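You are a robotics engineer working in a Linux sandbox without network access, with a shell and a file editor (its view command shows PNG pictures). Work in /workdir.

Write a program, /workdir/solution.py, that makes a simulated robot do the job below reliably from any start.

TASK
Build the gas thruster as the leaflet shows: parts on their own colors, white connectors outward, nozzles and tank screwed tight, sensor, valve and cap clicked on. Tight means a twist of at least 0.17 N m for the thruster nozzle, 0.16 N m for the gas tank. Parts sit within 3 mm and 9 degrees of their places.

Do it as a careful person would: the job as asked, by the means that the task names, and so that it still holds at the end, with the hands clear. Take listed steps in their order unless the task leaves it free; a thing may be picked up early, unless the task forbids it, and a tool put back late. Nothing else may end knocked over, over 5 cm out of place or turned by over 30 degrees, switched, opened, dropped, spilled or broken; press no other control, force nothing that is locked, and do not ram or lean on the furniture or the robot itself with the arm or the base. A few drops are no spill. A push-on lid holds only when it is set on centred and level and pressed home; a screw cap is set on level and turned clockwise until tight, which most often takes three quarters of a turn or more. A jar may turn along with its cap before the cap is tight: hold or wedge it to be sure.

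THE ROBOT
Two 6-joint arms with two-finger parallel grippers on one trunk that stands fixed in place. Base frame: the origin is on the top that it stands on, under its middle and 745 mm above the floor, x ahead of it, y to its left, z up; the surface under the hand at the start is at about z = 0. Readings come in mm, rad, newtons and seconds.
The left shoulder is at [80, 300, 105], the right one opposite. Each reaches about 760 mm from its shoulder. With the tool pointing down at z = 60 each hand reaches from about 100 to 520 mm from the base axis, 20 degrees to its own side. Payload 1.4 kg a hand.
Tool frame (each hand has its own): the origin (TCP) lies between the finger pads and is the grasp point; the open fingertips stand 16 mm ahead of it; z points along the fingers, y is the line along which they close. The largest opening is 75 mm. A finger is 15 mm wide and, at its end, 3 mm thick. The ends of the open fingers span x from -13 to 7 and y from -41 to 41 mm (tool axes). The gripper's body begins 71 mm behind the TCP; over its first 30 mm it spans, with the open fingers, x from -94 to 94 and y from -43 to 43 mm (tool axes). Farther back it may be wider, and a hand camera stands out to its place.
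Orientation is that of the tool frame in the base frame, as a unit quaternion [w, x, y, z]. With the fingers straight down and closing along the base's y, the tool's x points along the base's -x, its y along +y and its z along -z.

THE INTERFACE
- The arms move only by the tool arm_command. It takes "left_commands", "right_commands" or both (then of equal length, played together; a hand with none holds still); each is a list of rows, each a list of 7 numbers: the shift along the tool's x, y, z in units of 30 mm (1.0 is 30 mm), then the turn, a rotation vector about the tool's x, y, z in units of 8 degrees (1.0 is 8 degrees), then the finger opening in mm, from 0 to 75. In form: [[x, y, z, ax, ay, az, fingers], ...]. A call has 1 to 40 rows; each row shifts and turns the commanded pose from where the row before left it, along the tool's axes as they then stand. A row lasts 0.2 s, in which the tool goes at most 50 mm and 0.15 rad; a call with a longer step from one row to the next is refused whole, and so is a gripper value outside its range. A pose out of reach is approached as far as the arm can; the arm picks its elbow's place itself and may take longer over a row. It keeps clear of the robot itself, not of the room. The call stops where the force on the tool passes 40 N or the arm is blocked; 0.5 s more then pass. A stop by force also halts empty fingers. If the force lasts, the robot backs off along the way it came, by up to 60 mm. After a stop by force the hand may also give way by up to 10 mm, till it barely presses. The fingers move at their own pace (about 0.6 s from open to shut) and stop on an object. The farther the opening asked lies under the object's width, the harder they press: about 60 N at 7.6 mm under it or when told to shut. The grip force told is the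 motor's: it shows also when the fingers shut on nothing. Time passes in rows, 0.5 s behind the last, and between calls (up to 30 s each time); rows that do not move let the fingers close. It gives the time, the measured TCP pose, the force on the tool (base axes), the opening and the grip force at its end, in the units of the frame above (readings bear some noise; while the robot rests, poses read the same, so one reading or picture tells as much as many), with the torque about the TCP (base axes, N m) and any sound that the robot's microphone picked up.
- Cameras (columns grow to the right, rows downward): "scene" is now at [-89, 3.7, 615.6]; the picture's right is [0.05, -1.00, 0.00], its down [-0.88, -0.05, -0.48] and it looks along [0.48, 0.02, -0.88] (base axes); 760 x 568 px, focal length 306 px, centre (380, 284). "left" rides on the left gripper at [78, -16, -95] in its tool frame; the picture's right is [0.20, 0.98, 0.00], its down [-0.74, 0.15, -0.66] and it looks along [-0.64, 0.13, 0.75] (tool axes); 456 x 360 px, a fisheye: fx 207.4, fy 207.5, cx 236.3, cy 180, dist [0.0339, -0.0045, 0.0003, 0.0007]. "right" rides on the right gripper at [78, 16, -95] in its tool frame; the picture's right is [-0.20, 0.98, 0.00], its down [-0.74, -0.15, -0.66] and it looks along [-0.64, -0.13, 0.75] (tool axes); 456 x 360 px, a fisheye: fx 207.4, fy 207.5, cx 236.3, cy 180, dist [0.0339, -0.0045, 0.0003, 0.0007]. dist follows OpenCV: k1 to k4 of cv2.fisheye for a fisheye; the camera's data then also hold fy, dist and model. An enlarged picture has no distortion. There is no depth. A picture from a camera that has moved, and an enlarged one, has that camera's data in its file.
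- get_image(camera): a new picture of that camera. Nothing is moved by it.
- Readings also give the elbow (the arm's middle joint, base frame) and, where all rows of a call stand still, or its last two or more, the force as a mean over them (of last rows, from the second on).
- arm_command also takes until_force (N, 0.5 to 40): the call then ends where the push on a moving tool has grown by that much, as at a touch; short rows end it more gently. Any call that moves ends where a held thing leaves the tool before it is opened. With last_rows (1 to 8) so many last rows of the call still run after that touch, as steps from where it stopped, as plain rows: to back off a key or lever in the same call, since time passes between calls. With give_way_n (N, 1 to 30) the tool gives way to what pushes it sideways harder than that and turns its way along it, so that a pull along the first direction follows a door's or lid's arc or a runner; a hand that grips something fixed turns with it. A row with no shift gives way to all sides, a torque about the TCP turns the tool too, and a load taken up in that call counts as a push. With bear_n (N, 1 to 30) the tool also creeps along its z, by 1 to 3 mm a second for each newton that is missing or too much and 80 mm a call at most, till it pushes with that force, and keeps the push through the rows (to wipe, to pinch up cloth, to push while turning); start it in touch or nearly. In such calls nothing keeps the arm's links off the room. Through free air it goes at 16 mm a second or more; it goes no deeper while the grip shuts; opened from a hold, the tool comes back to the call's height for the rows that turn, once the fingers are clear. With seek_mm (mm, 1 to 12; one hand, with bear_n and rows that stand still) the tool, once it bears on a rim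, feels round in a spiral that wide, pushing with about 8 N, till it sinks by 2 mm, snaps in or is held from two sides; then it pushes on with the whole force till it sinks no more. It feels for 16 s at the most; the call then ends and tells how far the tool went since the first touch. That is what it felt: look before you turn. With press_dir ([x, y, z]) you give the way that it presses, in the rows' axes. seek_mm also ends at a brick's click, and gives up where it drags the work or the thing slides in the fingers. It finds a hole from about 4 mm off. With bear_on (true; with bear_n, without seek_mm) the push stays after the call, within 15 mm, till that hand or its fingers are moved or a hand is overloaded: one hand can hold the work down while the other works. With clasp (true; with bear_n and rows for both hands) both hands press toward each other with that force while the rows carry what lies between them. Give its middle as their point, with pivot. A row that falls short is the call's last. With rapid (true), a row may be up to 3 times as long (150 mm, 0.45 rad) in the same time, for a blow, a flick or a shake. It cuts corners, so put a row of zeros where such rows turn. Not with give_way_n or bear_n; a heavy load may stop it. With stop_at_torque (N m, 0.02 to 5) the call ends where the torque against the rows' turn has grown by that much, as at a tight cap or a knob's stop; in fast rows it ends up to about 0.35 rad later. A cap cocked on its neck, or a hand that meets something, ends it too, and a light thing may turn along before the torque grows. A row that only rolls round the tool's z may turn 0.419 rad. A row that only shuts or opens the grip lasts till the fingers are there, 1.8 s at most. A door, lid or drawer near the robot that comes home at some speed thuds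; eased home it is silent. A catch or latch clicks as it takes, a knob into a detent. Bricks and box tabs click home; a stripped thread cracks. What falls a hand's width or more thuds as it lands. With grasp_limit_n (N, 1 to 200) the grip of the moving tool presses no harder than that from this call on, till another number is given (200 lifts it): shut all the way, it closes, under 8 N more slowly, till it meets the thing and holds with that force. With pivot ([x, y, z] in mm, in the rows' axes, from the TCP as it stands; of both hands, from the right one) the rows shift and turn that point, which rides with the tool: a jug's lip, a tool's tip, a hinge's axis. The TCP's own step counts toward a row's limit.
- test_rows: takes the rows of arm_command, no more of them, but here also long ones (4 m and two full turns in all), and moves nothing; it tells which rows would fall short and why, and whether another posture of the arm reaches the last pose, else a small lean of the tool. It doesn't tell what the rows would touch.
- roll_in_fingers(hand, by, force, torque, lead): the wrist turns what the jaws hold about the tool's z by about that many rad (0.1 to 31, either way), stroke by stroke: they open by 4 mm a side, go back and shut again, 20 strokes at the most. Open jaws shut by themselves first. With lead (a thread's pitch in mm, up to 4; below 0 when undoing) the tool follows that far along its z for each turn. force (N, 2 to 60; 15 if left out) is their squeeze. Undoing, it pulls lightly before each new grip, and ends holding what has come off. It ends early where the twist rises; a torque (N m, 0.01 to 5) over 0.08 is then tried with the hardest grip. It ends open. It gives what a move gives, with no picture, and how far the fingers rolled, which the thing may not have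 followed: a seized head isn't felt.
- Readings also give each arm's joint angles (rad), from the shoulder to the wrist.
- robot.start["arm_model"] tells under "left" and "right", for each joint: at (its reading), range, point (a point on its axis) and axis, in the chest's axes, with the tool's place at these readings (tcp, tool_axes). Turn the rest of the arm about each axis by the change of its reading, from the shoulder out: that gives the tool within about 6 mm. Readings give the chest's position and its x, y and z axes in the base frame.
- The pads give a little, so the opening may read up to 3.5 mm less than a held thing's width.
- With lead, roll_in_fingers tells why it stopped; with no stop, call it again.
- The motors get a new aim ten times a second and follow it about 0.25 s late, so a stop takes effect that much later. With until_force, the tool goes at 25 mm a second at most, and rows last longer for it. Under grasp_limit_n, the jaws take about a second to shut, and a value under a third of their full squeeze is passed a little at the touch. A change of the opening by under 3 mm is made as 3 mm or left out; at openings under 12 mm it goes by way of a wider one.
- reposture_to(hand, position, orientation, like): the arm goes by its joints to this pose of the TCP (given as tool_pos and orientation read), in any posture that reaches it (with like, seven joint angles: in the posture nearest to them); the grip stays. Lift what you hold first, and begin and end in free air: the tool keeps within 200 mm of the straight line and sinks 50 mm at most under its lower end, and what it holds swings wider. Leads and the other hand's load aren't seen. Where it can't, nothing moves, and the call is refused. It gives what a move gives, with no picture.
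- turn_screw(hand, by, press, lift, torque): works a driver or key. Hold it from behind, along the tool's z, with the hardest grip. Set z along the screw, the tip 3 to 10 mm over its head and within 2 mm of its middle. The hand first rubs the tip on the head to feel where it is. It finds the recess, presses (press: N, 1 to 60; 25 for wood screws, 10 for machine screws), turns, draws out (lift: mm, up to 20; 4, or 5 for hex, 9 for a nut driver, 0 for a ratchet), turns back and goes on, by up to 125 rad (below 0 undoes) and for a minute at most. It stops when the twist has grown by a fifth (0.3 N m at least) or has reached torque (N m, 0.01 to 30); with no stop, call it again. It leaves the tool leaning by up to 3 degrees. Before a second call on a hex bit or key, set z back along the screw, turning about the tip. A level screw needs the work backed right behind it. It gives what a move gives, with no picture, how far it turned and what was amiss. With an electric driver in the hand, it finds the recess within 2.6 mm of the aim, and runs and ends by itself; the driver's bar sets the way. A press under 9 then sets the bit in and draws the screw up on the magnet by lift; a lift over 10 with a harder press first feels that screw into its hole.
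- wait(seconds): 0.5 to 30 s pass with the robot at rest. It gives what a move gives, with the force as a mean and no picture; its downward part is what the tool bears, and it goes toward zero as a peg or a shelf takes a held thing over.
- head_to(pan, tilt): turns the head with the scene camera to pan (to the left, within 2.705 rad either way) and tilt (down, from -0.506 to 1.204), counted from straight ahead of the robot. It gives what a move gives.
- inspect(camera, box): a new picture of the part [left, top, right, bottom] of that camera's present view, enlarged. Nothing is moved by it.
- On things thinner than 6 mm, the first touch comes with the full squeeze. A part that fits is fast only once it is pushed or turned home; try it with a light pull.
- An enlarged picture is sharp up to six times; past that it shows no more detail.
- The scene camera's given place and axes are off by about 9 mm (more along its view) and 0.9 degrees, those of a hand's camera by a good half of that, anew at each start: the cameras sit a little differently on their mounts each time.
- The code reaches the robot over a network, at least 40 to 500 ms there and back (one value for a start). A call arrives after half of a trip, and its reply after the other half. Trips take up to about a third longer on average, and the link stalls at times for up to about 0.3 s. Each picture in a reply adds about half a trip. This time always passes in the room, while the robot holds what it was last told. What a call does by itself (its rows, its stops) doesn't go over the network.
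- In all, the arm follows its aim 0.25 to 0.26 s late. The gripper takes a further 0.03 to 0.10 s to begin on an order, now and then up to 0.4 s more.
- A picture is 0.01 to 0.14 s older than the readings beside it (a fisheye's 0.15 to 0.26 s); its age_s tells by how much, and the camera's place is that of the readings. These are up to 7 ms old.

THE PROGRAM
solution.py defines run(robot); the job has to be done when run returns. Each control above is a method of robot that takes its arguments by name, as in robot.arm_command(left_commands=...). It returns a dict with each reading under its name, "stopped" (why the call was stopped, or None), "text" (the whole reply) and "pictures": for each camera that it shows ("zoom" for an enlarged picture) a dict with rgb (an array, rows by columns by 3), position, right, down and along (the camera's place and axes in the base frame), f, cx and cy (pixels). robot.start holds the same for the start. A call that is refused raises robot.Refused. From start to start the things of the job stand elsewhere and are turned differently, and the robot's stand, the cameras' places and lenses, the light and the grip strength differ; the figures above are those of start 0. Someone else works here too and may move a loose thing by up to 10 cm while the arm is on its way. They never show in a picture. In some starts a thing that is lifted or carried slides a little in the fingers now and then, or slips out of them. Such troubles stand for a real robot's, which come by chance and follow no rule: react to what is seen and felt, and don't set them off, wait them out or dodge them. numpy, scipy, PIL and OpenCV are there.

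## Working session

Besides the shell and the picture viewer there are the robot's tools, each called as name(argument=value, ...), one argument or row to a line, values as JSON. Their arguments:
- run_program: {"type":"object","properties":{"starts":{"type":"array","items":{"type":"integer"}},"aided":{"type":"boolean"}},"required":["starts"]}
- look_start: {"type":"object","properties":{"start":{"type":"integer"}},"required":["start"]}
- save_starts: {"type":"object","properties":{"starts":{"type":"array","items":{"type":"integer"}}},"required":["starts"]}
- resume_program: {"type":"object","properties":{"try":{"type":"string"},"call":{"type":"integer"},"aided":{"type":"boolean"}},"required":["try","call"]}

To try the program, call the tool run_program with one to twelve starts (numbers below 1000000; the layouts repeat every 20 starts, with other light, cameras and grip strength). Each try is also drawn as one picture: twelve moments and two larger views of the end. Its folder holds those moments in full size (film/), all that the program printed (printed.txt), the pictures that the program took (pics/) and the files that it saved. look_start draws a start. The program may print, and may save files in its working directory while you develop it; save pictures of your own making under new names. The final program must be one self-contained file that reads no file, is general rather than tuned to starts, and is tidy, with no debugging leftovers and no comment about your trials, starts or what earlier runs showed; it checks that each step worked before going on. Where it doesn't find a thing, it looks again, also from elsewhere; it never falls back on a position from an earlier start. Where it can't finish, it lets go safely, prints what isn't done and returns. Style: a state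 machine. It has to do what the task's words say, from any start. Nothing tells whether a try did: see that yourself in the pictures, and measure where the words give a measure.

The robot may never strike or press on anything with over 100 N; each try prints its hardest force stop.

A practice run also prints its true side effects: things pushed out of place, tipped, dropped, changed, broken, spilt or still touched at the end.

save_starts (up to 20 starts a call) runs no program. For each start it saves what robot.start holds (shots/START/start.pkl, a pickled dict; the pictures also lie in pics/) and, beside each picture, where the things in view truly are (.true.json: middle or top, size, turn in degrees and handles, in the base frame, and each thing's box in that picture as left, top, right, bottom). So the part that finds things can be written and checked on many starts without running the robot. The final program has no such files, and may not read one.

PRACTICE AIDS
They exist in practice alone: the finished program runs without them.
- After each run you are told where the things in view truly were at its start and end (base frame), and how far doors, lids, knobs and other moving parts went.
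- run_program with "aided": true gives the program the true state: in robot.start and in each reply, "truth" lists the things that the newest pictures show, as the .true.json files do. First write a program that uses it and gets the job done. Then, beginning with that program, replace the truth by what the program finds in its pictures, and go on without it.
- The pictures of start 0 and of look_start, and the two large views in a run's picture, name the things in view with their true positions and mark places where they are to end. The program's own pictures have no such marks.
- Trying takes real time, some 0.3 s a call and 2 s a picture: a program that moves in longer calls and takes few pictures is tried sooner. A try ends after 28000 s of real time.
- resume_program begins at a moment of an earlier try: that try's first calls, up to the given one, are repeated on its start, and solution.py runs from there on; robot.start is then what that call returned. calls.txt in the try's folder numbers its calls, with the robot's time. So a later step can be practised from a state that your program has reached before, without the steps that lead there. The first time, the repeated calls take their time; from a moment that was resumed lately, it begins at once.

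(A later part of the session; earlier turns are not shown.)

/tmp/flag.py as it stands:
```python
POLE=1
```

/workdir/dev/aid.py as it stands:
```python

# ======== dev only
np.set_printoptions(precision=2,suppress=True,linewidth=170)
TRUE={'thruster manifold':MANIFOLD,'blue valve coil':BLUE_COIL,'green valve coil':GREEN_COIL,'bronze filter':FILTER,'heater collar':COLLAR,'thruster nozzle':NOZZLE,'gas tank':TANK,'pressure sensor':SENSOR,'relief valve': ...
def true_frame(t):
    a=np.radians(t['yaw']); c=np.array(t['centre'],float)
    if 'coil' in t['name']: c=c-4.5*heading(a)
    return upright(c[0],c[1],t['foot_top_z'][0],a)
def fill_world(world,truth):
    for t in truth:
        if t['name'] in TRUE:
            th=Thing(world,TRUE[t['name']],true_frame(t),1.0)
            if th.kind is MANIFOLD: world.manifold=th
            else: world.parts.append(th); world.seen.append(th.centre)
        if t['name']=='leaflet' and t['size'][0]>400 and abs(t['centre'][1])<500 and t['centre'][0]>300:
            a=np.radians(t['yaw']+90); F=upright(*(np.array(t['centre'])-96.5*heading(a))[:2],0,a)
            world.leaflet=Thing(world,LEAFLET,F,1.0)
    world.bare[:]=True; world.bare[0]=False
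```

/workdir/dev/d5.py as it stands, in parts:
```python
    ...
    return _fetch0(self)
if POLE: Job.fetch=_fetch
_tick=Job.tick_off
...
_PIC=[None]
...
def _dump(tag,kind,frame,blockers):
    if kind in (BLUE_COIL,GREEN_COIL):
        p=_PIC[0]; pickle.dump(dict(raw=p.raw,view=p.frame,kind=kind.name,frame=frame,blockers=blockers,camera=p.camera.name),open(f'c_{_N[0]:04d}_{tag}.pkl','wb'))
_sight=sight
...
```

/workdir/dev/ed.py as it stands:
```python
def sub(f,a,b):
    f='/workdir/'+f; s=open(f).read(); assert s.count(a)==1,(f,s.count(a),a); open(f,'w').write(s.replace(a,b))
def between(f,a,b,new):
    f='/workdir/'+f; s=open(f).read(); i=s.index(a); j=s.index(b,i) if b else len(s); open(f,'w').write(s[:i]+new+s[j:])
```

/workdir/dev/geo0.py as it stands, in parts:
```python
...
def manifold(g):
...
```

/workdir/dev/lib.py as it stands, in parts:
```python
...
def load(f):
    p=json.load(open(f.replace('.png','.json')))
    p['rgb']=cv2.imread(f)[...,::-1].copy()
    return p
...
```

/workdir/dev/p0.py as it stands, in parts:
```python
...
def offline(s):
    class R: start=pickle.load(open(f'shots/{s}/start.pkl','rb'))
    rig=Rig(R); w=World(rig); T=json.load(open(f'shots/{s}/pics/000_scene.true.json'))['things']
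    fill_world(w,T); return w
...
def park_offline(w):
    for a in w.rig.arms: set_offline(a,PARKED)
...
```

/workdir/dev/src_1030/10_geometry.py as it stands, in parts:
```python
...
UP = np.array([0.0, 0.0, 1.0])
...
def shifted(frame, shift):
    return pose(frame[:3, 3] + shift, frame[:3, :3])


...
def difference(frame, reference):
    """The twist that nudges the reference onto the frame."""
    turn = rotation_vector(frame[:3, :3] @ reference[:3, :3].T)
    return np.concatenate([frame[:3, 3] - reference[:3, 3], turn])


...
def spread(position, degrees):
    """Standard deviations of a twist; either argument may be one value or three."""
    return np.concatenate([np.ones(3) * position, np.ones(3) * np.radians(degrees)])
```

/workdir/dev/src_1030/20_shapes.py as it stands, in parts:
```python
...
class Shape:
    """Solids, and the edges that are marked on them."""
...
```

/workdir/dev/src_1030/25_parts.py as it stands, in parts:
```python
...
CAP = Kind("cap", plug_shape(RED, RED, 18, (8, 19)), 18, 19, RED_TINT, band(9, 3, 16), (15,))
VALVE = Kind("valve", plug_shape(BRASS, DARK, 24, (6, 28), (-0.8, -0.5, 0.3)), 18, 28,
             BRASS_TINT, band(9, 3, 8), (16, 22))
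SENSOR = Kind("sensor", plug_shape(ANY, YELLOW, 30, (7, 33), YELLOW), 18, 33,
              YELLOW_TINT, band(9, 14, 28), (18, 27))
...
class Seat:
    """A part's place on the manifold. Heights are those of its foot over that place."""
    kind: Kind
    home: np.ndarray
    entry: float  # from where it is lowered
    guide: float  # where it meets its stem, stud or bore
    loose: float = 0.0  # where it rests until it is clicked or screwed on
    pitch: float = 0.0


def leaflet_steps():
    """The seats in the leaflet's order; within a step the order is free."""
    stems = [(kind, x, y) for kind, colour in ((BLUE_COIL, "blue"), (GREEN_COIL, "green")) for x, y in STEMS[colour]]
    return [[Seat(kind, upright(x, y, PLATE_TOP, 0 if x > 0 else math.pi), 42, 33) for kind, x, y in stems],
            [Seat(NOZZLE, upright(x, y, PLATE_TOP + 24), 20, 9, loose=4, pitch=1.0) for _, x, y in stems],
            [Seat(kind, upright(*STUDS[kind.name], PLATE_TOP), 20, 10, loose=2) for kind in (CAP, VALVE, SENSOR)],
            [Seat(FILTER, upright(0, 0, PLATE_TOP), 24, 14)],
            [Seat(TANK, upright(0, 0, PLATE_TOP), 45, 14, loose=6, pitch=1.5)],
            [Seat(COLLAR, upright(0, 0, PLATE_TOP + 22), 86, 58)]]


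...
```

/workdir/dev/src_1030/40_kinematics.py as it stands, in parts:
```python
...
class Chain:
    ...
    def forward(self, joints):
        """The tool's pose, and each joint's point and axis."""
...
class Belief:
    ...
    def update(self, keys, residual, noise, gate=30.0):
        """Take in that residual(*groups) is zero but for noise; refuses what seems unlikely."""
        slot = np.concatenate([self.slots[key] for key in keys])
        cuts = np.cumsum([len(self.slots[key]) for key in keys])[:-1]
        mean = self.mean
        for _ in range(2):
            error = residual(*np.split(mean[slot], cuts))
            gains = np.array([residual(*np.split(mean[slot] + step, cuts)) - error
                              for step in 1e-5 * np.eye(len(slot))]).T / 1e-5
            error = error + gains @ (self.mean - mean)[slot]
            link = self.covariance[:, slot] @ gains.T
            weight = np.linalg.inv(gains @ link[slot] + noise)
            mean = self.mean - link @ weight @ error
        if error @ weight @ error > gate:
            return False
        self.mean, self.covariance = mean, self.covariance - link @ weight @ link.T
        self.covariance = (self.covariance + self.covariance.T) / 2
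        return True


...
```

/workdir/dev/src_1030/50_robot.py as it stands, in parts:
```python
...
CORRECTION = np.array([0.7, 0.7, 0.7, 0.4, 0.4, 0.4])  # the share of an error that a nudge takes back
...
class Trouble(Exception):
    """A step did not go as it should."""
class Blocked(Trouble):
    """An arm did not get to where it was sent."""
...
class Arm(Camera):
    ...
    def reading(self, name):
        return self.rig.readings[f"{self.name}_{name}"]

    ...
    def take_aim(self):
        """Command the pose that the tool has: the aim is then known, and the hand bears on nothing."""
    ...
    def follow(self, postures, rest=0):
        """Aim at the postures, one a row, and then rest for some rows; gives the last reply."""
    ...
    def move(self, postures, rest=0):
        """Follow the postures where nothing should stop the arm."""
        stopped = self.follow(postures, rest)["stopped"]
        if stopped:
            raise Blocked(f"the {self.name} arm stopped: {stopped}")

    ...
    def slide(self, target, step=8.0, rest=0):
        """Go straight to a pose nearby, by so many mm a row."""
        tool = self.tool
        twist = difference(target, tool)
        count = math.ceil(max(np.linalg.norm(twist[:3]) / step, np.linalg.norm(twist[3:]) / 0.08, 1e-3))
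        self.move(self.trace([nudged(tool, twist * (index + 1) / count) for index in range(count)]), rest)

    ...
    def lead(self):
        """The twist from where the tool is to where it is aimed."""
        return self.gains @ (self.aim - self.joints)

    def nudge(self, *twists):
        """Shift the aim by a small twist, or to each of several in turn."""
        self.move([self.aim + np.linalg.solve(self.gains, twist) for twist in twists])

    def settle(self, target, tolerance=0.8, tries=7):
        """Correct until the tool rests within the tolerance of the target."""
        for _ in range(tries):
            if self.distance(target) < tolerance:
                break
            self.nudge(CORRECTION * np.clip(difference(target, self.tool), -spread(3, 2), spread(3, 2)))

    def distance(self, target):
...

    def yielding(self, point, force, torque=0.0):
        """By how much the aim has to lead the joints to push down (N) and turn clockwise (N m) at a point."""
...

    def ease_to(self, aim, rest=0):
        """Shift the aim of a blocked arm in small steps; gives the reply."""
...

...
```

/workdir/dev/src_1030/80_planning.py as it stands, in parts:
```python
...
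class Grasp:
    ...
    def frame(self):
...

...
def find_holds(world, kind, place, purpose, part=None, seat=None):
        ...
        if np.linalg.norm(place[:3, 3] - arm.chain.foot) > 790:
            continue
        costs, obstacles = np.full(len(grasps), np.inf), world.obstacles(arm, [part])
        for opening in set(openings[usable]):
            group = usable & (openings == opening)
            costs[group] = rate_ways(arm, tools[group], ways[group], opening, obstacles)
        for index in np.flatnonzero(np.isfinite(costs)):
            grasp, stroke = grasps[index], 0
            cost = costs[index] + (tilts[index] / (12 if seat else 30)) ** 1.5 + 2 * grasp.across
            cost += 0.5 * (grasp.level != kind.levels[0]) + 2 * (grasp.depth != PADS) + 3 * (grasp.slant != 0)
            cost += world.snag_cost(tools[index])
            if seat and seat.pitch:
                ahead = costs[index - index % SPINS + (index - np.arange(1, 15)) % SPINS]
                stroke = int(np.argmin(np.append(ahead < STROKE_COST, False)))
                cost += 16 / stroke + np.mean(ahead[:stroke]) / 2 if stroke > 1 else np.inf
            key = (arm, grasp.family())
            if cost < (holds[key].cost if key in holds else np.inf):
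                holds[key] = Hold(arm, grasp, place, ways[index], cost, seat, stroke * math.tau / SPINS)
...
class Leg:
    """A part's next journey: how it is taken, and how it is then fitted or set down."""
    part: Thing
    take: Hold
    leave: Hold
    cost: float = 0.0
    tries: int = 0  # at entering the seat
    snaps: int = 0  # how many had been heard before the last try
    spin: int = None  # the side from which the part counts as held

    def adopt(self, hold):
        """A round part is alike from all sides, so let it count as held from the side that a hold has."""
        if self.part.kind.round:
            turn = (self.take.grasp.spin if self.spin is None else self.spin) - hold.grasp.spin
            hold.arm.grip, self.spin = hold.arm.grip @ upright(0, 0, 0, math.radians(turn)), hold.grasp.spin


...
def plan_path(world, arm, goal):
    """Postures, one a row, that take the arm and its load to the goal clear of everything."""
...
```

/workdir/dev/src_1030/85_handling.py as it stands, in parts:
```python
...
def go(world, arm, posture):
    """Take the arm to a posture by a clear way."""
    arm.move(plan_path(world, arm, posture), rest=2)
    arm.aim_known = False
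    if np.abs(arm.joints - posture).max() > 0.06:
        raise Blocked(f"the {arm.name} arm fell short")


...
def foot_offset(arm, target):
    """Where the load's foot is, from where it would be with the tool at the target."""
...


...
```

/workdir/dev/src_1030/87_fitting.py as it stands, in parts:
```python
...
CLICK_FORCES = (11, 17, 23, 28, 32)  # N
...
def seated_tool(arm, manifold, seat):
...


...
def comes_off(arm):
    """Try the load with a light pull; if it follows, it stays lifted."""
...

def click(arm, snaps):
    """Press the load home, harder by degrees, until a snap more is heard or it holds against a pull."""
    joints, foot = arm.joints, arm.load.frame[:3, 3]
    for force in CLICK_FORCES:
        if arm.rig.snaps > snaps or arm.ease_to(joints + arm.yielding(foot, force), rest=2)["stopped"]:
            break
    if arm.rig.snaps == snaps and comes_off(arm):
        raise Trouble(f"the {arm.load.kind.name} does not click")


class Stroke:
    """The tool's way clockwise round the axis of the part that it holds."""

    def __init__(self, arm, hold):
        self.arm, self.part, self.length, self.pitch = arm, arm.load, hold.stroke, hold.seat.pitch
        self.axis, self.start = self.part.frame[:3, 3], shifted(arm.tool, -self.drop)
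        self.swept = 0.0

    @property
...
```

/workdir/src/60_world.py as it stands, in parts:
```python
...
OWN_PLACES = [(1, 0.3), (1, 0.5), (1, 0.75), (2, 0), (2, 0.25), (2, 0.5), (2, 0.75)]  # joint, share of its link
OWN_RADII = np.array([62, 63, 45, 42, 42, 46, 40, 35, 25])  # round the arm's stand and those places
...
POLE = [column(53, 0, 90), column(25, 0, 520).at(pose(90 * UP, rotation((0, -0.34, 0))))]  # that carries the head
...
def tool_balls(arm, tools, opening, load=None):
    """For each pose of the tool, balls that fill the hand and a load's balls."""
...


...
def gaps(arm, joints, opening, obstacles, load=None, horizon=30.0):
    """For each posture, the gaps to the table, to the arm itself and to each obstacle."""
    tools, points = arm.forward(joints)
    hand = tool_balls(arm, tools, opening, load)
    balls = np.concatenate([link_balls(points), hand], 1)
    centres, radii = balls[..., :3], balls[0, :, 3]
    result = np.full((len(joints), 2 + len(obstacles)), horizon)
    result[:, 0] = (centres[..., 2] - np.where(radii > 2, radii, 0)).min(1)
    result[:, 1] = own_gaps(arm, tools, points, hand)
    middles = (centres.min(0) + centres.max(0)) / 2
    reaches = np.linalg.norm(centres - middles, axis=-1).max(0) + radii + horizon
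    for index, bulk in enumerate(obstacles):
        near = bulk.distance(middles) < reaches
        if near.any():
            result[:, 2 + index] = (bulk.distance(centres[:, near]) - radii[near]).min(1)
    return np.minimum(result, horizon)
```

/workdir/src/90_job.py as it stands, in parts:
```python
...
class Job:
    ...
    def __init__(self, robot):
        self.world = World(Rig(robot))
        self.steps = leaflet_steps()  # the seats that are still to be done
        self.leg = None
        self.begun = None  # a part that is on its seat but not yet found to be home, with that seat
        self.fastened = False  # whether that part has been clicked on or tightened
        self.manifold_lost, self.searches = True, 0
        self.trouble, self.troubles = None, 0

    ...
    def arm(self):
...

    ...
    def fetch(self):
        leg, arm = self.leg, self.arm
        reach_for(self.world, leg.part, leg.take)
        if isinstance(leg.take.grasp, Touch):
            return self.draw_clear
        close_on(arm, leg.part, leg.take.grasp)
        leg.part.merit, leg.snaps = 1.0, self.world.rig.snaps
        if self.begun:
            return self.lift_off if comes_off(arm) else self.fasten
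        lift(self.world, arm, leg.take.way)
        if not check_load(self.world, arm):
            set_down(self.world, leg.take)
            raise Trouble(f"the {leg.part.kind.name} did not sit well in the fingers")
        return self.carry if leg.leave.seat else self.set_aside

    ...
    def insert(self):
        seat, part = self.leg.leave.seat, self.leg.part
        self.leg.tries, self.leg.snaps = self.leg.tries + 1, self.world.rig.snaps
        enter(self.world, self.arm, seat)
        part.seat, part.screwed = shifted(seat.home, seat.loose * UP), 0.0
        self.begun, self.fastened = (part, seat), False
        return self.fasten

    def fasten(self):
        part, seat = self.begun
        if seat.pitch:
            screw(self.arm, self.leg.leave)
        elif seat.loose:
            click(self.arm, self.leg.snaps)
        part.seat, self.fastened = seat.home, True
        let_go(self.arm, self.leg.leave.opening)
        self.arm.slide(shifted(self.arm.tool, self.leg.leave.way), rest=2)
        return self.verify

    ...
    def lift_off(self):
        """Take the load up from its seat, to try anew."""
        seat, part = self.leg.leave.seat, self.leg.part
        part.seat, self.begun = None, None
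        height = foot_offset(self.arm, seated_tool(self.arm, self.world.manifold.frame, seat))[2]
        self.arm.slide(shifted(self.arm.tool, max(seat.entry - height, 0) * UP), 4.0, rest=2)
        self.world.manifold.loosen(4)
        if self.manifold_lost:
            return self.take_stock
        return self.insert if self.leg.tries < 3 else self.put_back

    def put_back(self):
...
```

```bash
cd /workdir; grep -h "unsettled" runs/03[34]*/log.txt | sed 's/time_s.*//; s/  */ /g' | cut -c1-220; cat > /tmp/q.py <<'E'
exec(open('/workdir/dev/p0.py').read().split("if __name__")[0])
w=offline(3); park_offline(w)
for k,q in [(1,[1.25,-0.09,2.5,1.15,1.83,-0.64]),(1,[1.35,0.26,2.38,1.25,1.93,-0.44]),(0,[1.5,0.45,1.63,1.14,1.43,-1.68]),(1,[-0.2,0.79,1.1,1.19,1.54,-0.67]),(0,[2.7,0.3,2.23,1.,2.16,-0.78])]:
    a=w.rig.arms[k]; q=np.array([q]); tools,points=a.forward(q); hand=tool_balls(a,tools,36)
    print(tools[0,:3,3],gaps(a,q,36,POLE,horizon=80))
    stand = np.broadcast_to(a.chain.foot + [[0, 0, 35], [0, 0, 105]], (len(tools), 2, 3))
    links = [points[:, joint] * (1 - part) + points[:, joint + 1] * part for joint, part in OWN_PLACES]
    own = np.concatenate([stand, np.stack(links, 1)], 1)
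    apart = np.linalg.norm(hand[:, :, None, :3] - own[:, None], axis=-1) - hand[..., 3:] - OWN_RADII
    print('  all balls',apart[0].min(0),'big',apart[0][hand[0,:,3]>5].min(0),'cam',hand[0,-1])
E
python3 /tmp/q.py
```

```text
[758 1516s] unsettled [-0.77 0.66 -2.93 0.29 0.55 -0.13] lead [ 3.88 -0.84 7.85 -0.39 -1.6 0.26] q [0.79 0.24 1.72 1. 2.1 1.25] F [-0.7 1.2 -3. ] Tz 0.04 
[953 1436s] unsettled [-0.21 -0.53 -2.85 -0.58 0.15 -0.04] lead [ 0.25 4.63 9.66 1.96 -0.44 0.15] q [ 1.25 0.45 1.39 0.91 1.2 -0.72] F [-0.9 -1.1 -4.3] Tz -0.03 
[860 1506s] unsettled [ 1.02 -0.63 -2.48 -0.37 0.31 -0.07] lead [ 1.9 4.01 9.06 1.54 -0.97 0.14] q [ 0.92 0.64 1.11 1.01 1.27 -0.54] F [-1.6 -0.7 -3.3] Tz 0.03 
[724 1213s] unsettled [-0.21 -0.64 -3.29 0.26 0.26 0. ] lead [-0.48 1.91 4.47 -0.32 -0.15 0.03] q [0.08 1.03 0.81 0.36 1.52 0.79] F [-10.1 -1.6 -1.6] Tz -0.09 
[938 1532s] unsettled [-0.24 0.7 -3.43 -0.04 0.41 -0. ] lead [ 3.76 2.92 7.93 0.86 -1.46 0.34] q [-0.01 0.35 1.64 0.78 0.85 -1. ] F [ 7.8 -1.9 -0.5] Tz 0.08 
[316 389s] unsettled [-2.02 3.06 9.18 -0.19 -0.17 0.05] lead [ 12.42 -18.46 -24.7 0.36 0.61 -0.08] q [ 1.25 -0.09 2.5 1.15 1.83 -0.64] F [-0.2 -0.2 -0.2] Tz -0.01 
[424 535s] unsettled [-1.78 4.81 8.92 -0.32 -0.03 0.1 ] lead [ 10.9 -20.29 -24.37 0.92 0.17 -0.24] q [ 1.35 0.26 2.38 1.25 1.93 -0.44] F [-0.2 1.1 1.4] Tz -0.05 
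[214 355s] unsettled [-2.53 0.43 4.31 0.36 1. -0.63] lead [ 17.13 -5.35 -19.72 -1.2 -3.09 2.17] q [ 2.7 0.3 2.23 1. 2.16 -0.78] F [-4.6 14. 23. ] Tz -1.12 
[232 397s] unsettled [-1.07 1.82 2.25 0.81 -0.1 -0.8 ] lead [ 16.44 -7.5 -17.14 -2.19 -1.07 3.12] q [ 2.78 0.09 2.5 0.76 2.26 -1.11] F [-3.5 19.6 31. ] Tz -1.56 
[271 474s] unsettled [ 1.24 -0.61 2.22 -0.25 -0.07 0.1 ] lead [-1.61 -1.98 4.22 -0.65 -0.3 -0.01] q [1.15 0.79 0.92 0.9 1.63 0.29] F [ 5.4 -12.9 3.2] Tz -0.01 
[100 152s] unsettled [ 0.81 -0.81 2.34 -0.45 -0.44 -0.05] lead [ -7.15 4.48 -16.93 1.91 2.7 -0.17] q [-0.2 0.79 1.1 1.19 1.54 -0.67] F [-1.3 0. 4.3] Tz 0.03 
[118 142s] unsettled [ 1.27 0.79 2.74 -0.07 -0.11 0.03] lead [ -8.95 -4.47 -18.46 0.44 0.5 -0.31] q [ 1.5 0.45 1.63 1.14 1.43 -1.68] F [-0.1 -0.6 0.8] Tz 0.01 
[676 1306s] unsettled [-0.6 0.3 -4.78 -0.03 0.29 0.08] lead [ 0.54 1.47 2.57 0.39 -0.31 0.15] q [ 0.09 0.76 1.01 1.07 1.2 -0.8 ] F [ 1.8 -0.3 0.5] Tz 0.04 
[818 1562s] unsettled [-1.1 -0.16 -2.91 -0.11 0.23 -0.11] lead [ 1.43 -2.18 2.46 0.08 -0.19 -0.24] q [ 0.41 0.65 1.27 1.24 1.56 -1.31] F [10.3 3.9 1. ] Tz 0.02 
[904 1713s] unsettled [ 0.08 -1.78 -1.88 -0.33 0.18 -0.01] lead [-1.18 2.09 1.54 0.07 -0.14 -0.06] q [ 1.12 0.71 1.21 1.23 1.56 -1.74] F [-5.4 -9.2 -2.9] Tz -0.01 
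[954 1795s] unsettled [ 0.61 -0.62 -3.17 -0.19 0.52 -0.14] lead [ 3.29 4.16 8.78 0.99 -1.6 0.41] q [ 0. 0.39 1.59 0.84 0.84 -1.07] F [ 0.9 -0.4 -2.8] Tz -0.03 
[72 97s] unsettled [ 0.29 0.2 -2.61 -0.01 -0.1 -0. ] lead [ 0.05 -1.82 1.68 -0.1 -0.2 -0.28] q [ 0.18 0.56 1.32 1.31 1.58 -0.57] F [1.6 0.4 0.2] Tz 0.02 
[894 1518s] unsettled [-0.43 -0.03 -3.71 0.05 0.31 -0.09] lead [ 1.03 0.36 3.34 -0.03 -0.19 0.12] q [-0.04 1.1 0.67 0.47 1.56 -0.01] F [-0.5 -1.3 -1.1] Tz 0.01 
[ 148.49 -247.15   30.57] [[15  5 74 80]]
  all balls [ 16.58  11.07  20.99  49.86 101.46 156.77 123.1   96.71  57.86] big [ 16.58  16.85  20.99  49.86 101.46 156.77 123.1   96.71  57.86] cam [ 148.11 -276.49  164.62   21.  ]
[ 150.23 -242.07   36.51] [[ 9  7 33 64]]
  all balls [ 20.86  30.43   7.24  25.75  74.33 129.37  98.    85.28  52.8 ] big [ 23.67  31.36   7.24  25.75  74.33 129.37  98.    85.28  52.8 ] cam [ 134.67 -229.58  172.27   21.  ]
[105.17 -58.23  26.9 ] [[10  9 -5  7]]
  all balls [261.03 252.49 221.68 216.21 203.65 201.45 148.42  97.33  58.41] big [261.03 252.8  221.68 216.21 203.65 201.45 148.42  97.33  58.41] cam [206.24 -51.38 117.62  21.  ]
[ 483.14 -408.31   22.09] [[ 7 56 80 80]]
  all balls [285.82 274.77 219.64 194.45 171.5  161.94 129.76  94.06  56.15] big [285.82 274.77 219.64 194.45 171.5  161.94 129.76  94.06  56.15] cam [ 392.64 -433.08  122.21   21.  ]
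[-55.34 115.84  20.08] [[ 4 16 51 80]]
  all balls [114.52 109.64  88.97  98.12 127.35 167.98 129.99 104.27  62.92] big [117.08 109.64  88.97  98.12 127.35 167.98 129.99 104.27  62.92] cam [-40.56 141.51 152.8   21.  ]
```

```bash
cd /workdir; cat > /tmp/e.py <<'E'
exec(open('/workdir/dev/ed.py').read())
sub('src/60_world.py','''    result[:, 0] = (centres[..., 2] - np.where(radii > 2, radii, 0)).min(1)
''','''    wobble = np.clip(np.linalg.norm(centres - tools[:, None, :3, 3], axis=-1) / 9 - 4, 0, 12)  # by errors of angle
    result[:, 0] = (centres[..., 2] - np.where(radii > 2, radii + wobble, 0)).min(1)
''')
sub('src/50_robot.py','''            if self.distance(target) < tolerance:
                break
            self.nudge(CORRECTION * np.clip(difference(target, self.tool), -spread(3, 2), spread(3, 2)))
''','''            if self.distance(target) < tolerance or np.linalg.norm(self.lead[:3]) > 14:
                break
            self.nudge(CORRECTION * np.clip(difference(target, self.tool), -spread(3, 2), spread(3, 2)))
        if np.linalg.norm(self.lead[:3]) > 14:
            self.take_aim()
''')
sub('src/50_robot.py','''"""Correct until the tool rests within the tolerance of the target."""''','''"""Correct until the tool rests within the tolerance of the target, or does not follow."""''')
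sub('src/85_handling.py','''    arm.move(plan_path(world, arm, posture), rest=2)
    arm.aim_known = False
    if np.abs(arm.joints - posture).max() > 0.06:
        raise Blocked(f"the {arm.name} arm fell short")
''','''    for _ in range(2):
        arm.move(plan_path(world, arm, posture), rest=2)
        arm.aim_known = False
        if np.abs(arm.joints - posture).max() < 0.06:
            return
        if np.linalg.norm(arm.reading("wrist_force")) > 6:
            break
    raise Blocked(f"the {arm.name} arm fell short")
''')
sub('src/80_planning.py','''            cost = costs[index] + (tilts[index] / (12 if seat else 30)) ** 1.5 + 2 * grasp.across
''','''            cost = costs[index] + (tilts[index] / (seat.lean if seat else 30)) ** 1.5 + 2 * grasp.across
''')
sub('src/25_parts.py','''    pitch: float = 0.0

''','''    pitch: float = 0.0
    lean: float = 12.0  # degrees by which the hand may well be tilted there

''')
sub('src/25_parts.py','''20, 10, loose=2) for kind in (CAP, VALVE, SENSOR)],''','''20, 10, loose=2, lean=5)
             for kind in (CAP, VALVE, SENSOR)],''')
E
python3 /tmp/e.py; sed -n '/^def leaflet_steps/,/^$/p' src/25_parts.py; (timeout 560 python3 dev/p0.py 5 18 3 10 17 19 > /tmp/p0a.txt 2>&1 &) ; timeout 560 python3 dev/p0.py 13 15 1 6 9 14; cat /tmp/p0a.txt
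```

```text
def leaflet_steps():
    """The seats in the leaflet's order; within a step the order is free."""
    stems = [(kind, x, y) for kind, colour in ((BLUE_COIL, "blue"), (GREEN_COIL, "green")) for x, y in STEMS[colour]]
    return [[Seat(kind, upright(x, y, PLATE_TOP, 0 if x > 0 else math.pi), 42, 33) for kind, x, y in stems],
            [Seat(NOZZLE, upright(x, y, PLATE_TOP + 24), 20, 9, loose=4, pitch=1.0) for _, x, y in stems],
            [Seat(kind, upright(*STUDS[kind.name], PLATE_TOP), 20, 10, loose=2, lean=5)
             for kind in (CAP, VALVE, SENSOR)],
            [Seat(FILTER, upright(0, 0, PLATE_TOP), 24, 14)],
            [Seat(TANK, upright(0, 0, PLATE_TOP), 45, 14, loose=6, pitch=1.5)],
            [Seat(COLLAR, upright(0, 0, PLATE_TOP + 22), 86, 58)]]

13 24s gr:r TOUCH [18.35  0.   26.  ] z[ 0.8  -0.15 -0.59] y[-0.58  0.11 -0.81]>SET[ 652. -427.](14) co:r TOUCH [  0. -14.  30.] z[ 0.73  0.35 -0.59] y[-0.53 -0.26 -0.81]>SET[ 789. -326.](53) co:r TOUCH [-14.   0.  30.] z[ 0.81 -0.03 -0.59] y[-0.59  0.02 -0.81]>SET[ 689. -326.](32) bl:r0(4) bl:r0x(9) gr:r18>SET[ 250. -120.](14) gr:r18(6) gr:r45x(19) no:r0/210(5) no:r0/210(5) no:r18/105(9) no:r27/105(11) va:r0(3) se:r0(4) ca:r0(7) fi:r0(3) ta:r36/120(12) co:r45(12)
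15 14s gr:r9(5) bl:r0x(9) bl:r0x(9) gr:r36x(18) no:r0/210(5) no:r0/210(5) no:r0/195(5) no:r0/210(6) se:r0(3) va:r0(3) ca:r27>SET[160. -30.](15) ca:r0(6) fi:r0(2) ta:r9/180(5) co:r27(7)
1 12s bl:r0(3) gr:r0(4) bl:r-9(5) gr:r0s(7) no:r0/165(5) no:r0/165(5) no:r0/150(5) no:r9/135(8) va:r0(3) ca:r0(4) se:l0>SET[220. -30.](10) se:r0(3) fi:r0(2) ta:r18/150(6) co:r0(3)
6 13s bl:l0(4) bl:l0(4) gr:r-9x(10) gr:r-9x>SET[130. -60.](15) gr:l0(4) no:l0/195(5) no:l0/195(5) no:l0/210(5) no:l0/210(5) absent valve se:l0(4) ca:r-9(9) fi:l0(2) ta:r27/90(9) co:r-18(7)
9 13s bl:r0(4) gr:r0(4) gr:r0(4) bl:r9(5) no:r0/210(5) no:r0/210(5) no:r27/150(10) no:r27/165(13) va:r0(3) se:r0(3) ca:r27>SET[ 370. -360.](13) ca:r0(5) fi:r0(2) ta:r54>SET[220.   0.](16) ta:r9/150(5) co:r9(4)
14 13s gr:r0(4) gr:r0(4) bl:r0(4) bl:r9(5) no:r0/210(5) no:r0/210(5) no:r0/210(6) no:l0>SET[190.  60.](12) no:r0/210(5) se:r0(3) va:r0(3) ca:r0(5) fi:r0(2) ta:r27/150(8) co:r0(3)
5 14s gr:r0(4) bl:r0(4) gr:r18(7) bl:l-36s>SET[160.  30.](18) bl:r0(4) no:r0/210(5) no:r0/195(5) no:r0/180(5) no:r0/210(6) se:r0(3) ca:r0(5) va:r0(5) fi:r0(3) ta:r0/210(4) co:r36(9)
18 16s gr:r0(4) bl:r9(5) bl:r18(8) gr:r27x(15) no:r0/150(5) no:r9/150(6) no:r18/105(8) no:r27/90(11) va:r0(4) se:r0(5) ca:r36>SET[220.   0.](14) ca:r0(4) fi:r0(3) ta:r54>SET[160.  90.](19) ta:r18/105(7) co:r18(5)
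3 12s bl:r0(4) gr:r18(8) gr:r0x(9) bl:r-27>SET[ 250. -120.](13) bl:r9(4) no:r0/210(5) no:r0/210(5) no:r0/210(6) no:r0/210(6) va:r0(3) ca:r0(4) se:r0(6) fi:r0(2) ta:r9/180(5) absent collar
10 24s bl:l0(4) gr:l-9s(8) gr:l0>SET[340.  60.](13) gr:l-9(6) bl:l45>SET[430. 210.](19) bl:l0(4) no:l0/210(5) no:l0/210(5) no:l0/165(5) no:l-9/60(10) ca:l0(4) se:l0(5) va:l27>SET[250.   0.](12) va:l0(3) fi:l0(3) ta:l0/195(4) co:l-9(7)
17 17s bl:r0(4) gr:r27(8) bl:r18s(10) gr:r27>SET[160.   0.](12) gr:r0(4) no:r0/180(5) no:r18/150(8) no:l36/105(14) no:r45>SET[310. -60.](21) no:r18/105(9) se:r0(4) va:r0(5) ca:r27>SET[160.   0.](13) ca:r0(4) fi:r0(3) ta:r18/120(6) co:r-9(4)
```

```bash
cd /workdir; cat > /tmp/e.py <<'E'
exec(open('/workdir/dev/ed.py').read())
between('src/87_fitting.py','def click(arm, snaps):','class Stroke:','''def click(arm, snaps):
    """Press the load home, harder by degrees, until more snaps than that have been heard; false if not."""
    joints, foot = arm.joints, arm.load.frame[:3, 3]
    for force in CLICK_FORCES:
        if arm.rig.snaps > snaps or arm.ease_to(joints + arm.yielding(foot, force), rest=2)["stopped"]:
            break
    return arm.rig.snaps > snaps


''')
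sub('src/80_planning.py','''    snaps: int = 0  # how many had been heard before the last try
''','')
J='src/90_job.py'
sub(J,'''        self.fastened = False  # whether that part has been clicked on or tightened
''','''        self.fastened = False  # whether that part has been clicked on or tightened
        self.snaps, self.regrips = 0, 0  # the snaps heard before it came there, and the times it was gripped since
''')
sub(J,'''        leg.part.merit, leg.snaps = 1.0, self.world.rig.snaps
        if self.begun:
''','''        leg.part.merit = 1.0
        if self.begun:
            self.regrips += 1
''')
sub(J,'''        self.leg.tries, self.leg.snaps = self.leg.tries + 1, self.world.rig.snaps
''','''        self.leg.tries, self.snaps, self.regrips = self.leg.tries + 1, self.world.rig.snaps, 0
''')
sub(J,'''    def fasten(self):
        part, seat = self.begun
''','''    def fasten(self):
        """Screw the part tight or click it on. Without a snap, it must have held against several pulls."""
        part, seat = self.begun
''')
sub(J,'''        elif seat.loose:
            click(self.arm, self.leg.snaps)
''','''        elif seat.loose and not click(self.arm, self.snaps) and (self.regrips < 3 or comes_off(self.arm)):
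            raise Trouble(f"the {part.kind.name} does not click")
''')
sub(J,'''        height = foot_offset(self.arm, seated_tool(self.arm, self.world.manifold.frame, seat))[2]
        self.arm.slide(shifted(self.arm.tool, max(seat.entry - height, 0) * UP), 4.0, rest=2)
''','''        target = seated_tool(self.arm, self.world.manifold.frame, seat)
        rise = max(seat.entry - foot_offset(self.arm, target)[2], 0)
        self.arm.slide(shifted(self.arm.tool, rise * UP), 4.0, rest=2)
''')
sub(J,'''        return self.insert if self.leg.tries < 3 else self.put_back
''','''        askew = not part.kind.round and abs(difference(self.arm.tool, target)[5]) > 0.6
        return self.put_back if askew or self.leg.tries >= 3 else self.insert
''')
sub('dev/d5.py',"p=_PIC[0]; pickle.dump(dict(raw=p.raw,view=p.frame,kind=kind.name,frame=frame,blockers=blockers,camera=p.camera.name),open(f'c_{_N[0]:04d}_{tag}.pkl','wb'))","""p=_PIC[0]; P=_P(open(f'c_{_N[0]:04d}_{tag}.pkl','wb'),4)
        P.dump(dict(raw=p.raw,view=p.frame,kind=kind.name,frame=frame,blockers=blockers,camera=p.camera.name))
class _P(pickle.Pickler):
    def persistent_id(self,o): return o.__name__ if isinstance(o,type) and o.__module__==Shape.__module__ else None""")
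E
python3 /tmp/e.py; sed -n '/^def click/,/^class Stroke/p' src/87_fitting.py; echo "POLE_=0" > /tmp/flag.py; sed -i 's/^if POLE:/if POLE_:/' dev/d5.py; dev/mk.sh dev/trace.py /tmp/flag.py dev/d5.py; sed -n 1,170p src/20_shapes.py
```

```text
def click(arm, snaps):
    """Press the load home, harder by degrees, until more snaps than that have been heard; false if not."""
    joints, foot = arm.joints, arm.load.frame[:3, 3]
    for force in CLICK_FORCES:
        if arm.rig.snaps > snaps or arm.ease_to(joints + arm.yielding(foot, force), rest=2)["stopped"]:
            break
    return arm.rig.snaps > snaps


class Stroke:
2708 solution.py
# ---------------------------------------------------------------- shapes
# An edge has a contrast: the direction in RGB in which its inner side stands out.

ANY = (0.0, 0.0, 0.0)
DARK = (-0.4, -0.4, -0.4)
BRIGHT = (0.4, 0.4, 0.4)
BLUE = (-1.0, 0.0, 1.0)
GREEN = (-1.0, 1.4, -0.4)
RED = (1.0, -0.7, -0.3)
YELLOW = (0.6, 0.4, -1.0)
ORANGE = (1.0, -0.2, -0.8)
BRASS = (0.7, 0.3, -1.0)


def edge_rows(points, tangents, outward, contrast):
    """Edge samples as rows of point, tangent, outward direction and contrast."""
    columns = np.broadcast_arrays(points, tangents, outward, np.array(contrast, float))
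    return np.hstack(columns).astype(float)


def ring(centre, radius, contrast, outward=None, step=1.6):
    angles = np.linspace(0, math.tau, max(8, int(math.tau * radius / step)), endpoint=False)
    spokes = np.stack([np.cos(angles), np.sin(angles), 0 * angles], 1)
    return edge_rows(centre + radius * spokes, np.cross(UP, spokes),
                     spokes if outward is None else outward, contrast)


def stroke(start, end, outward, contrast, step=1.6):
    start, end = np.array(start, float), np.array(end, float)
    count = max(2, int(np.linalg.norm(end - start) / step))
    points = start + (np.arange(count)[:, None] + 0.5) / count * (end - start)
    return edge_rows(points, unit(end - start), np.array(outward, float), contrast)


class Lathe:
    """A round solid, from (radius, z, contrast of the flank that follows) going up."""

    def __init__(self, profile, centre=(0, 0)):
        self.centre = np.array([*centre, 0.0])
        self.profile = profile
        radii, levels = [p[0] for p in profile], [p[1] for p in profile]
        self.levels = np.linspace(levels[0] + 0.1, levels[-1] - 0.1,
                                  int((levels[-1] - levels[0]) / 1.2) + 2)
        self.radii = np.interp(self.levels, levels, radii)

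    def hides(self, eye, points, margin):
        points = points - self.centre
        sight = eye - self.centre - points
        part = (self.levels - points[:, 2:]) / (sight[:, 2:] + 1e-9)
        off = np.hypot(points[:, :1] + part * sight[:, :1], points[:, 1:2] + part * sight[:, 1:2])
        return ((part > 1e-3) & (part < 1) & (off < self.radii + margin)).any(1)

    def outline(self, eye):
        eye = eye - self.centre
        reach, bearing = math.hypot(eye[0], eye[1]) + 1e-6, math.atan2(eye[1], eye[0])
        rows = []
        for (r0, z0, contrast), (r1, z1, _) in zip(self.profile, self.profile[1:]):
            if contrast is None or z1 - z0 < 0.3:
                continue
            slope = (r1 - r0) / (z1 - z0)
            cosine = (r0 + slope * (eye[2] - z0)) / reach
            if abs(cosine) > 0.97:
                continue
            for side in (-1, 1):
                out = heading(bearing + side * math.acos(cosine))
                rows.append(stroke(self.centre + r0 * out + z0 * UP, self.centre + r1 * out + z1 * UP,
                                   out - slope * UP, contrast))
        return rows


class Block:
    """A box with rounded edges, from its low and high corner."""

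    def __init__(self, low, high, contrast=None, crease=None, rounding=0.7):
        self.low, self.high = np.array(low, float), np.array(high, float)
        self.contrast, self.crease, self.rounding = contrast, crease, rounding

    def hides(self, eye, points, margin):
        margin = margin - self.rounding / 2
        sight = eye - points + 1e-9
        first, second = (self.low - margin - points) / sight, (self.high + margin - points) / sight
        enter, leave = np.minimum(first, second).max(1), np.maximum(first, second).min(1)
        return (enter < leave) & (leave > 0) & (enter < 1)

    def outline(self, eye):
        rows, axes = [], np.eye(3)
        if self.contrast is None:
            return rows
        middle, half = (self.low + self.high) / 2, (self.high - self.low) / 2 - self.rounding
        for along, sign_a, sign_b in itertools.product(range(3), (-1, 1), (-1, 1)):
            faces = sign_a * axes[along - 1], sign_b * axes[along - 2]
            centre = middle + (faces[0] + faces[1]) * half
            seen = [face @ unit(eye - centre) > 0.02 for face in faces]
            if not any(seen) or (all(seen) and self.crease is None):
                continue
            out = unit(faces[0] + faces[1])
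            if not all(seen):
                normal = unit(np.cross(axes[along], eye - centre))
                out = normal * np.sign(normal @ out)
            centre, span = centre + self.rounding * out, (half[along] - 0.5) * axes[along]
            rows.append(stroke(centre - span, centre + span, faces[0] if all(seen) else out,
                               self.crease if all(seen) else self.contrast))
        return rows


class Hull:
    """A convex solid that only hides what lies behind it."""

    def __init__(self, corners):
        self.planes = np.unique(ConvexHull(corners).equations.round(6), axis=0)

    def hides(self, eye, points, margin):
        heights = points @ self.planes[:, :3].T + self.planes[:, 3] - margin
        rates = (eye - points) @ self.planes[:, :3].T + 1e-9
        enter = np.where(rates < 0, -heights / rates, 0).max(1)
        leave = np.where(rates > 0, -heights / rates, 1).min(1)
        return np.maximum(enter, 0) < np.minimum(leave, 1)

    def outline(self, eye):
        return []


class Balls:
    """Balls (x, y, z, radius) that only hide what lies behind them."""

    def __init__(self, balls):
        self.centres, self.radii = balls[:, :3], balls[:, 3]

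    def hides(self, eye, points, margin):
        along = np.clip(unit(points - eye) @ (self.centres - eye).T, 0, np.linalg.norm(points - eye, axis=1)[:, None])
        return (np.sum((self.centres - eye) ** 2, 1) - along ** 2 < (self.radii + margin) ** 2).any(1)


class Shape:
    """Solids, and the edges that are marked on them."""

    def __init__(self, solids, marks=()):
        self.solids, self.marks = solids, list(marks)

    def hides(self, frame, eye, points, margin):
        local = inverse(frame)
        eye, points = carry(local, eye), carry(local, points)
        return np.any([solid.hides(eye, points, margin) for solid in self.solids], 0)

    def edges(self, frame, eye, blockers=()):
        """Points, normals across the line of sight and contrasts of the edges in view."""
        local_eye = carry(inverse(frame), eye)
        rows = np.vstack(self.marks + [r for solid in self.solids for r in solid.outline(local_eye)])
        points, turn = carry(frame, rows[:, :3]), frame[:3, :3].T
        normals = unit(np.cross(rows[:, 3:6] @ turn, points - eye))
        normals *= np.sign(np.sum(normals * (rows[:, 6:9] @ turn), 1) + 1e-9)[:, None]
        hidden = self.hides(frame, eye, points, -0.3)
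        for shape, place in blockers:
            hidden |= shape.hides(place, eye, points, 1.0)
        return points[~hidden], normals[~hidden], rows[~hidden, 9:]


class Group:
    """Shapes that are seen as one, each with its place in the group."""

    def __init__(self, members):
        self.members = members

    def edges(self, frame, eye, blockers=()):
        placed = [(shape, frame @ place) for shape, place in self.members]
        edges = [shape.edges(place, eye, [*blockers, *placed[:index], *placed[index + 1:]])
                 for index, (shape, place) in enumerate(placed)]
        return [np.vstack(arrays) for arrays in zip(*edges)]
```

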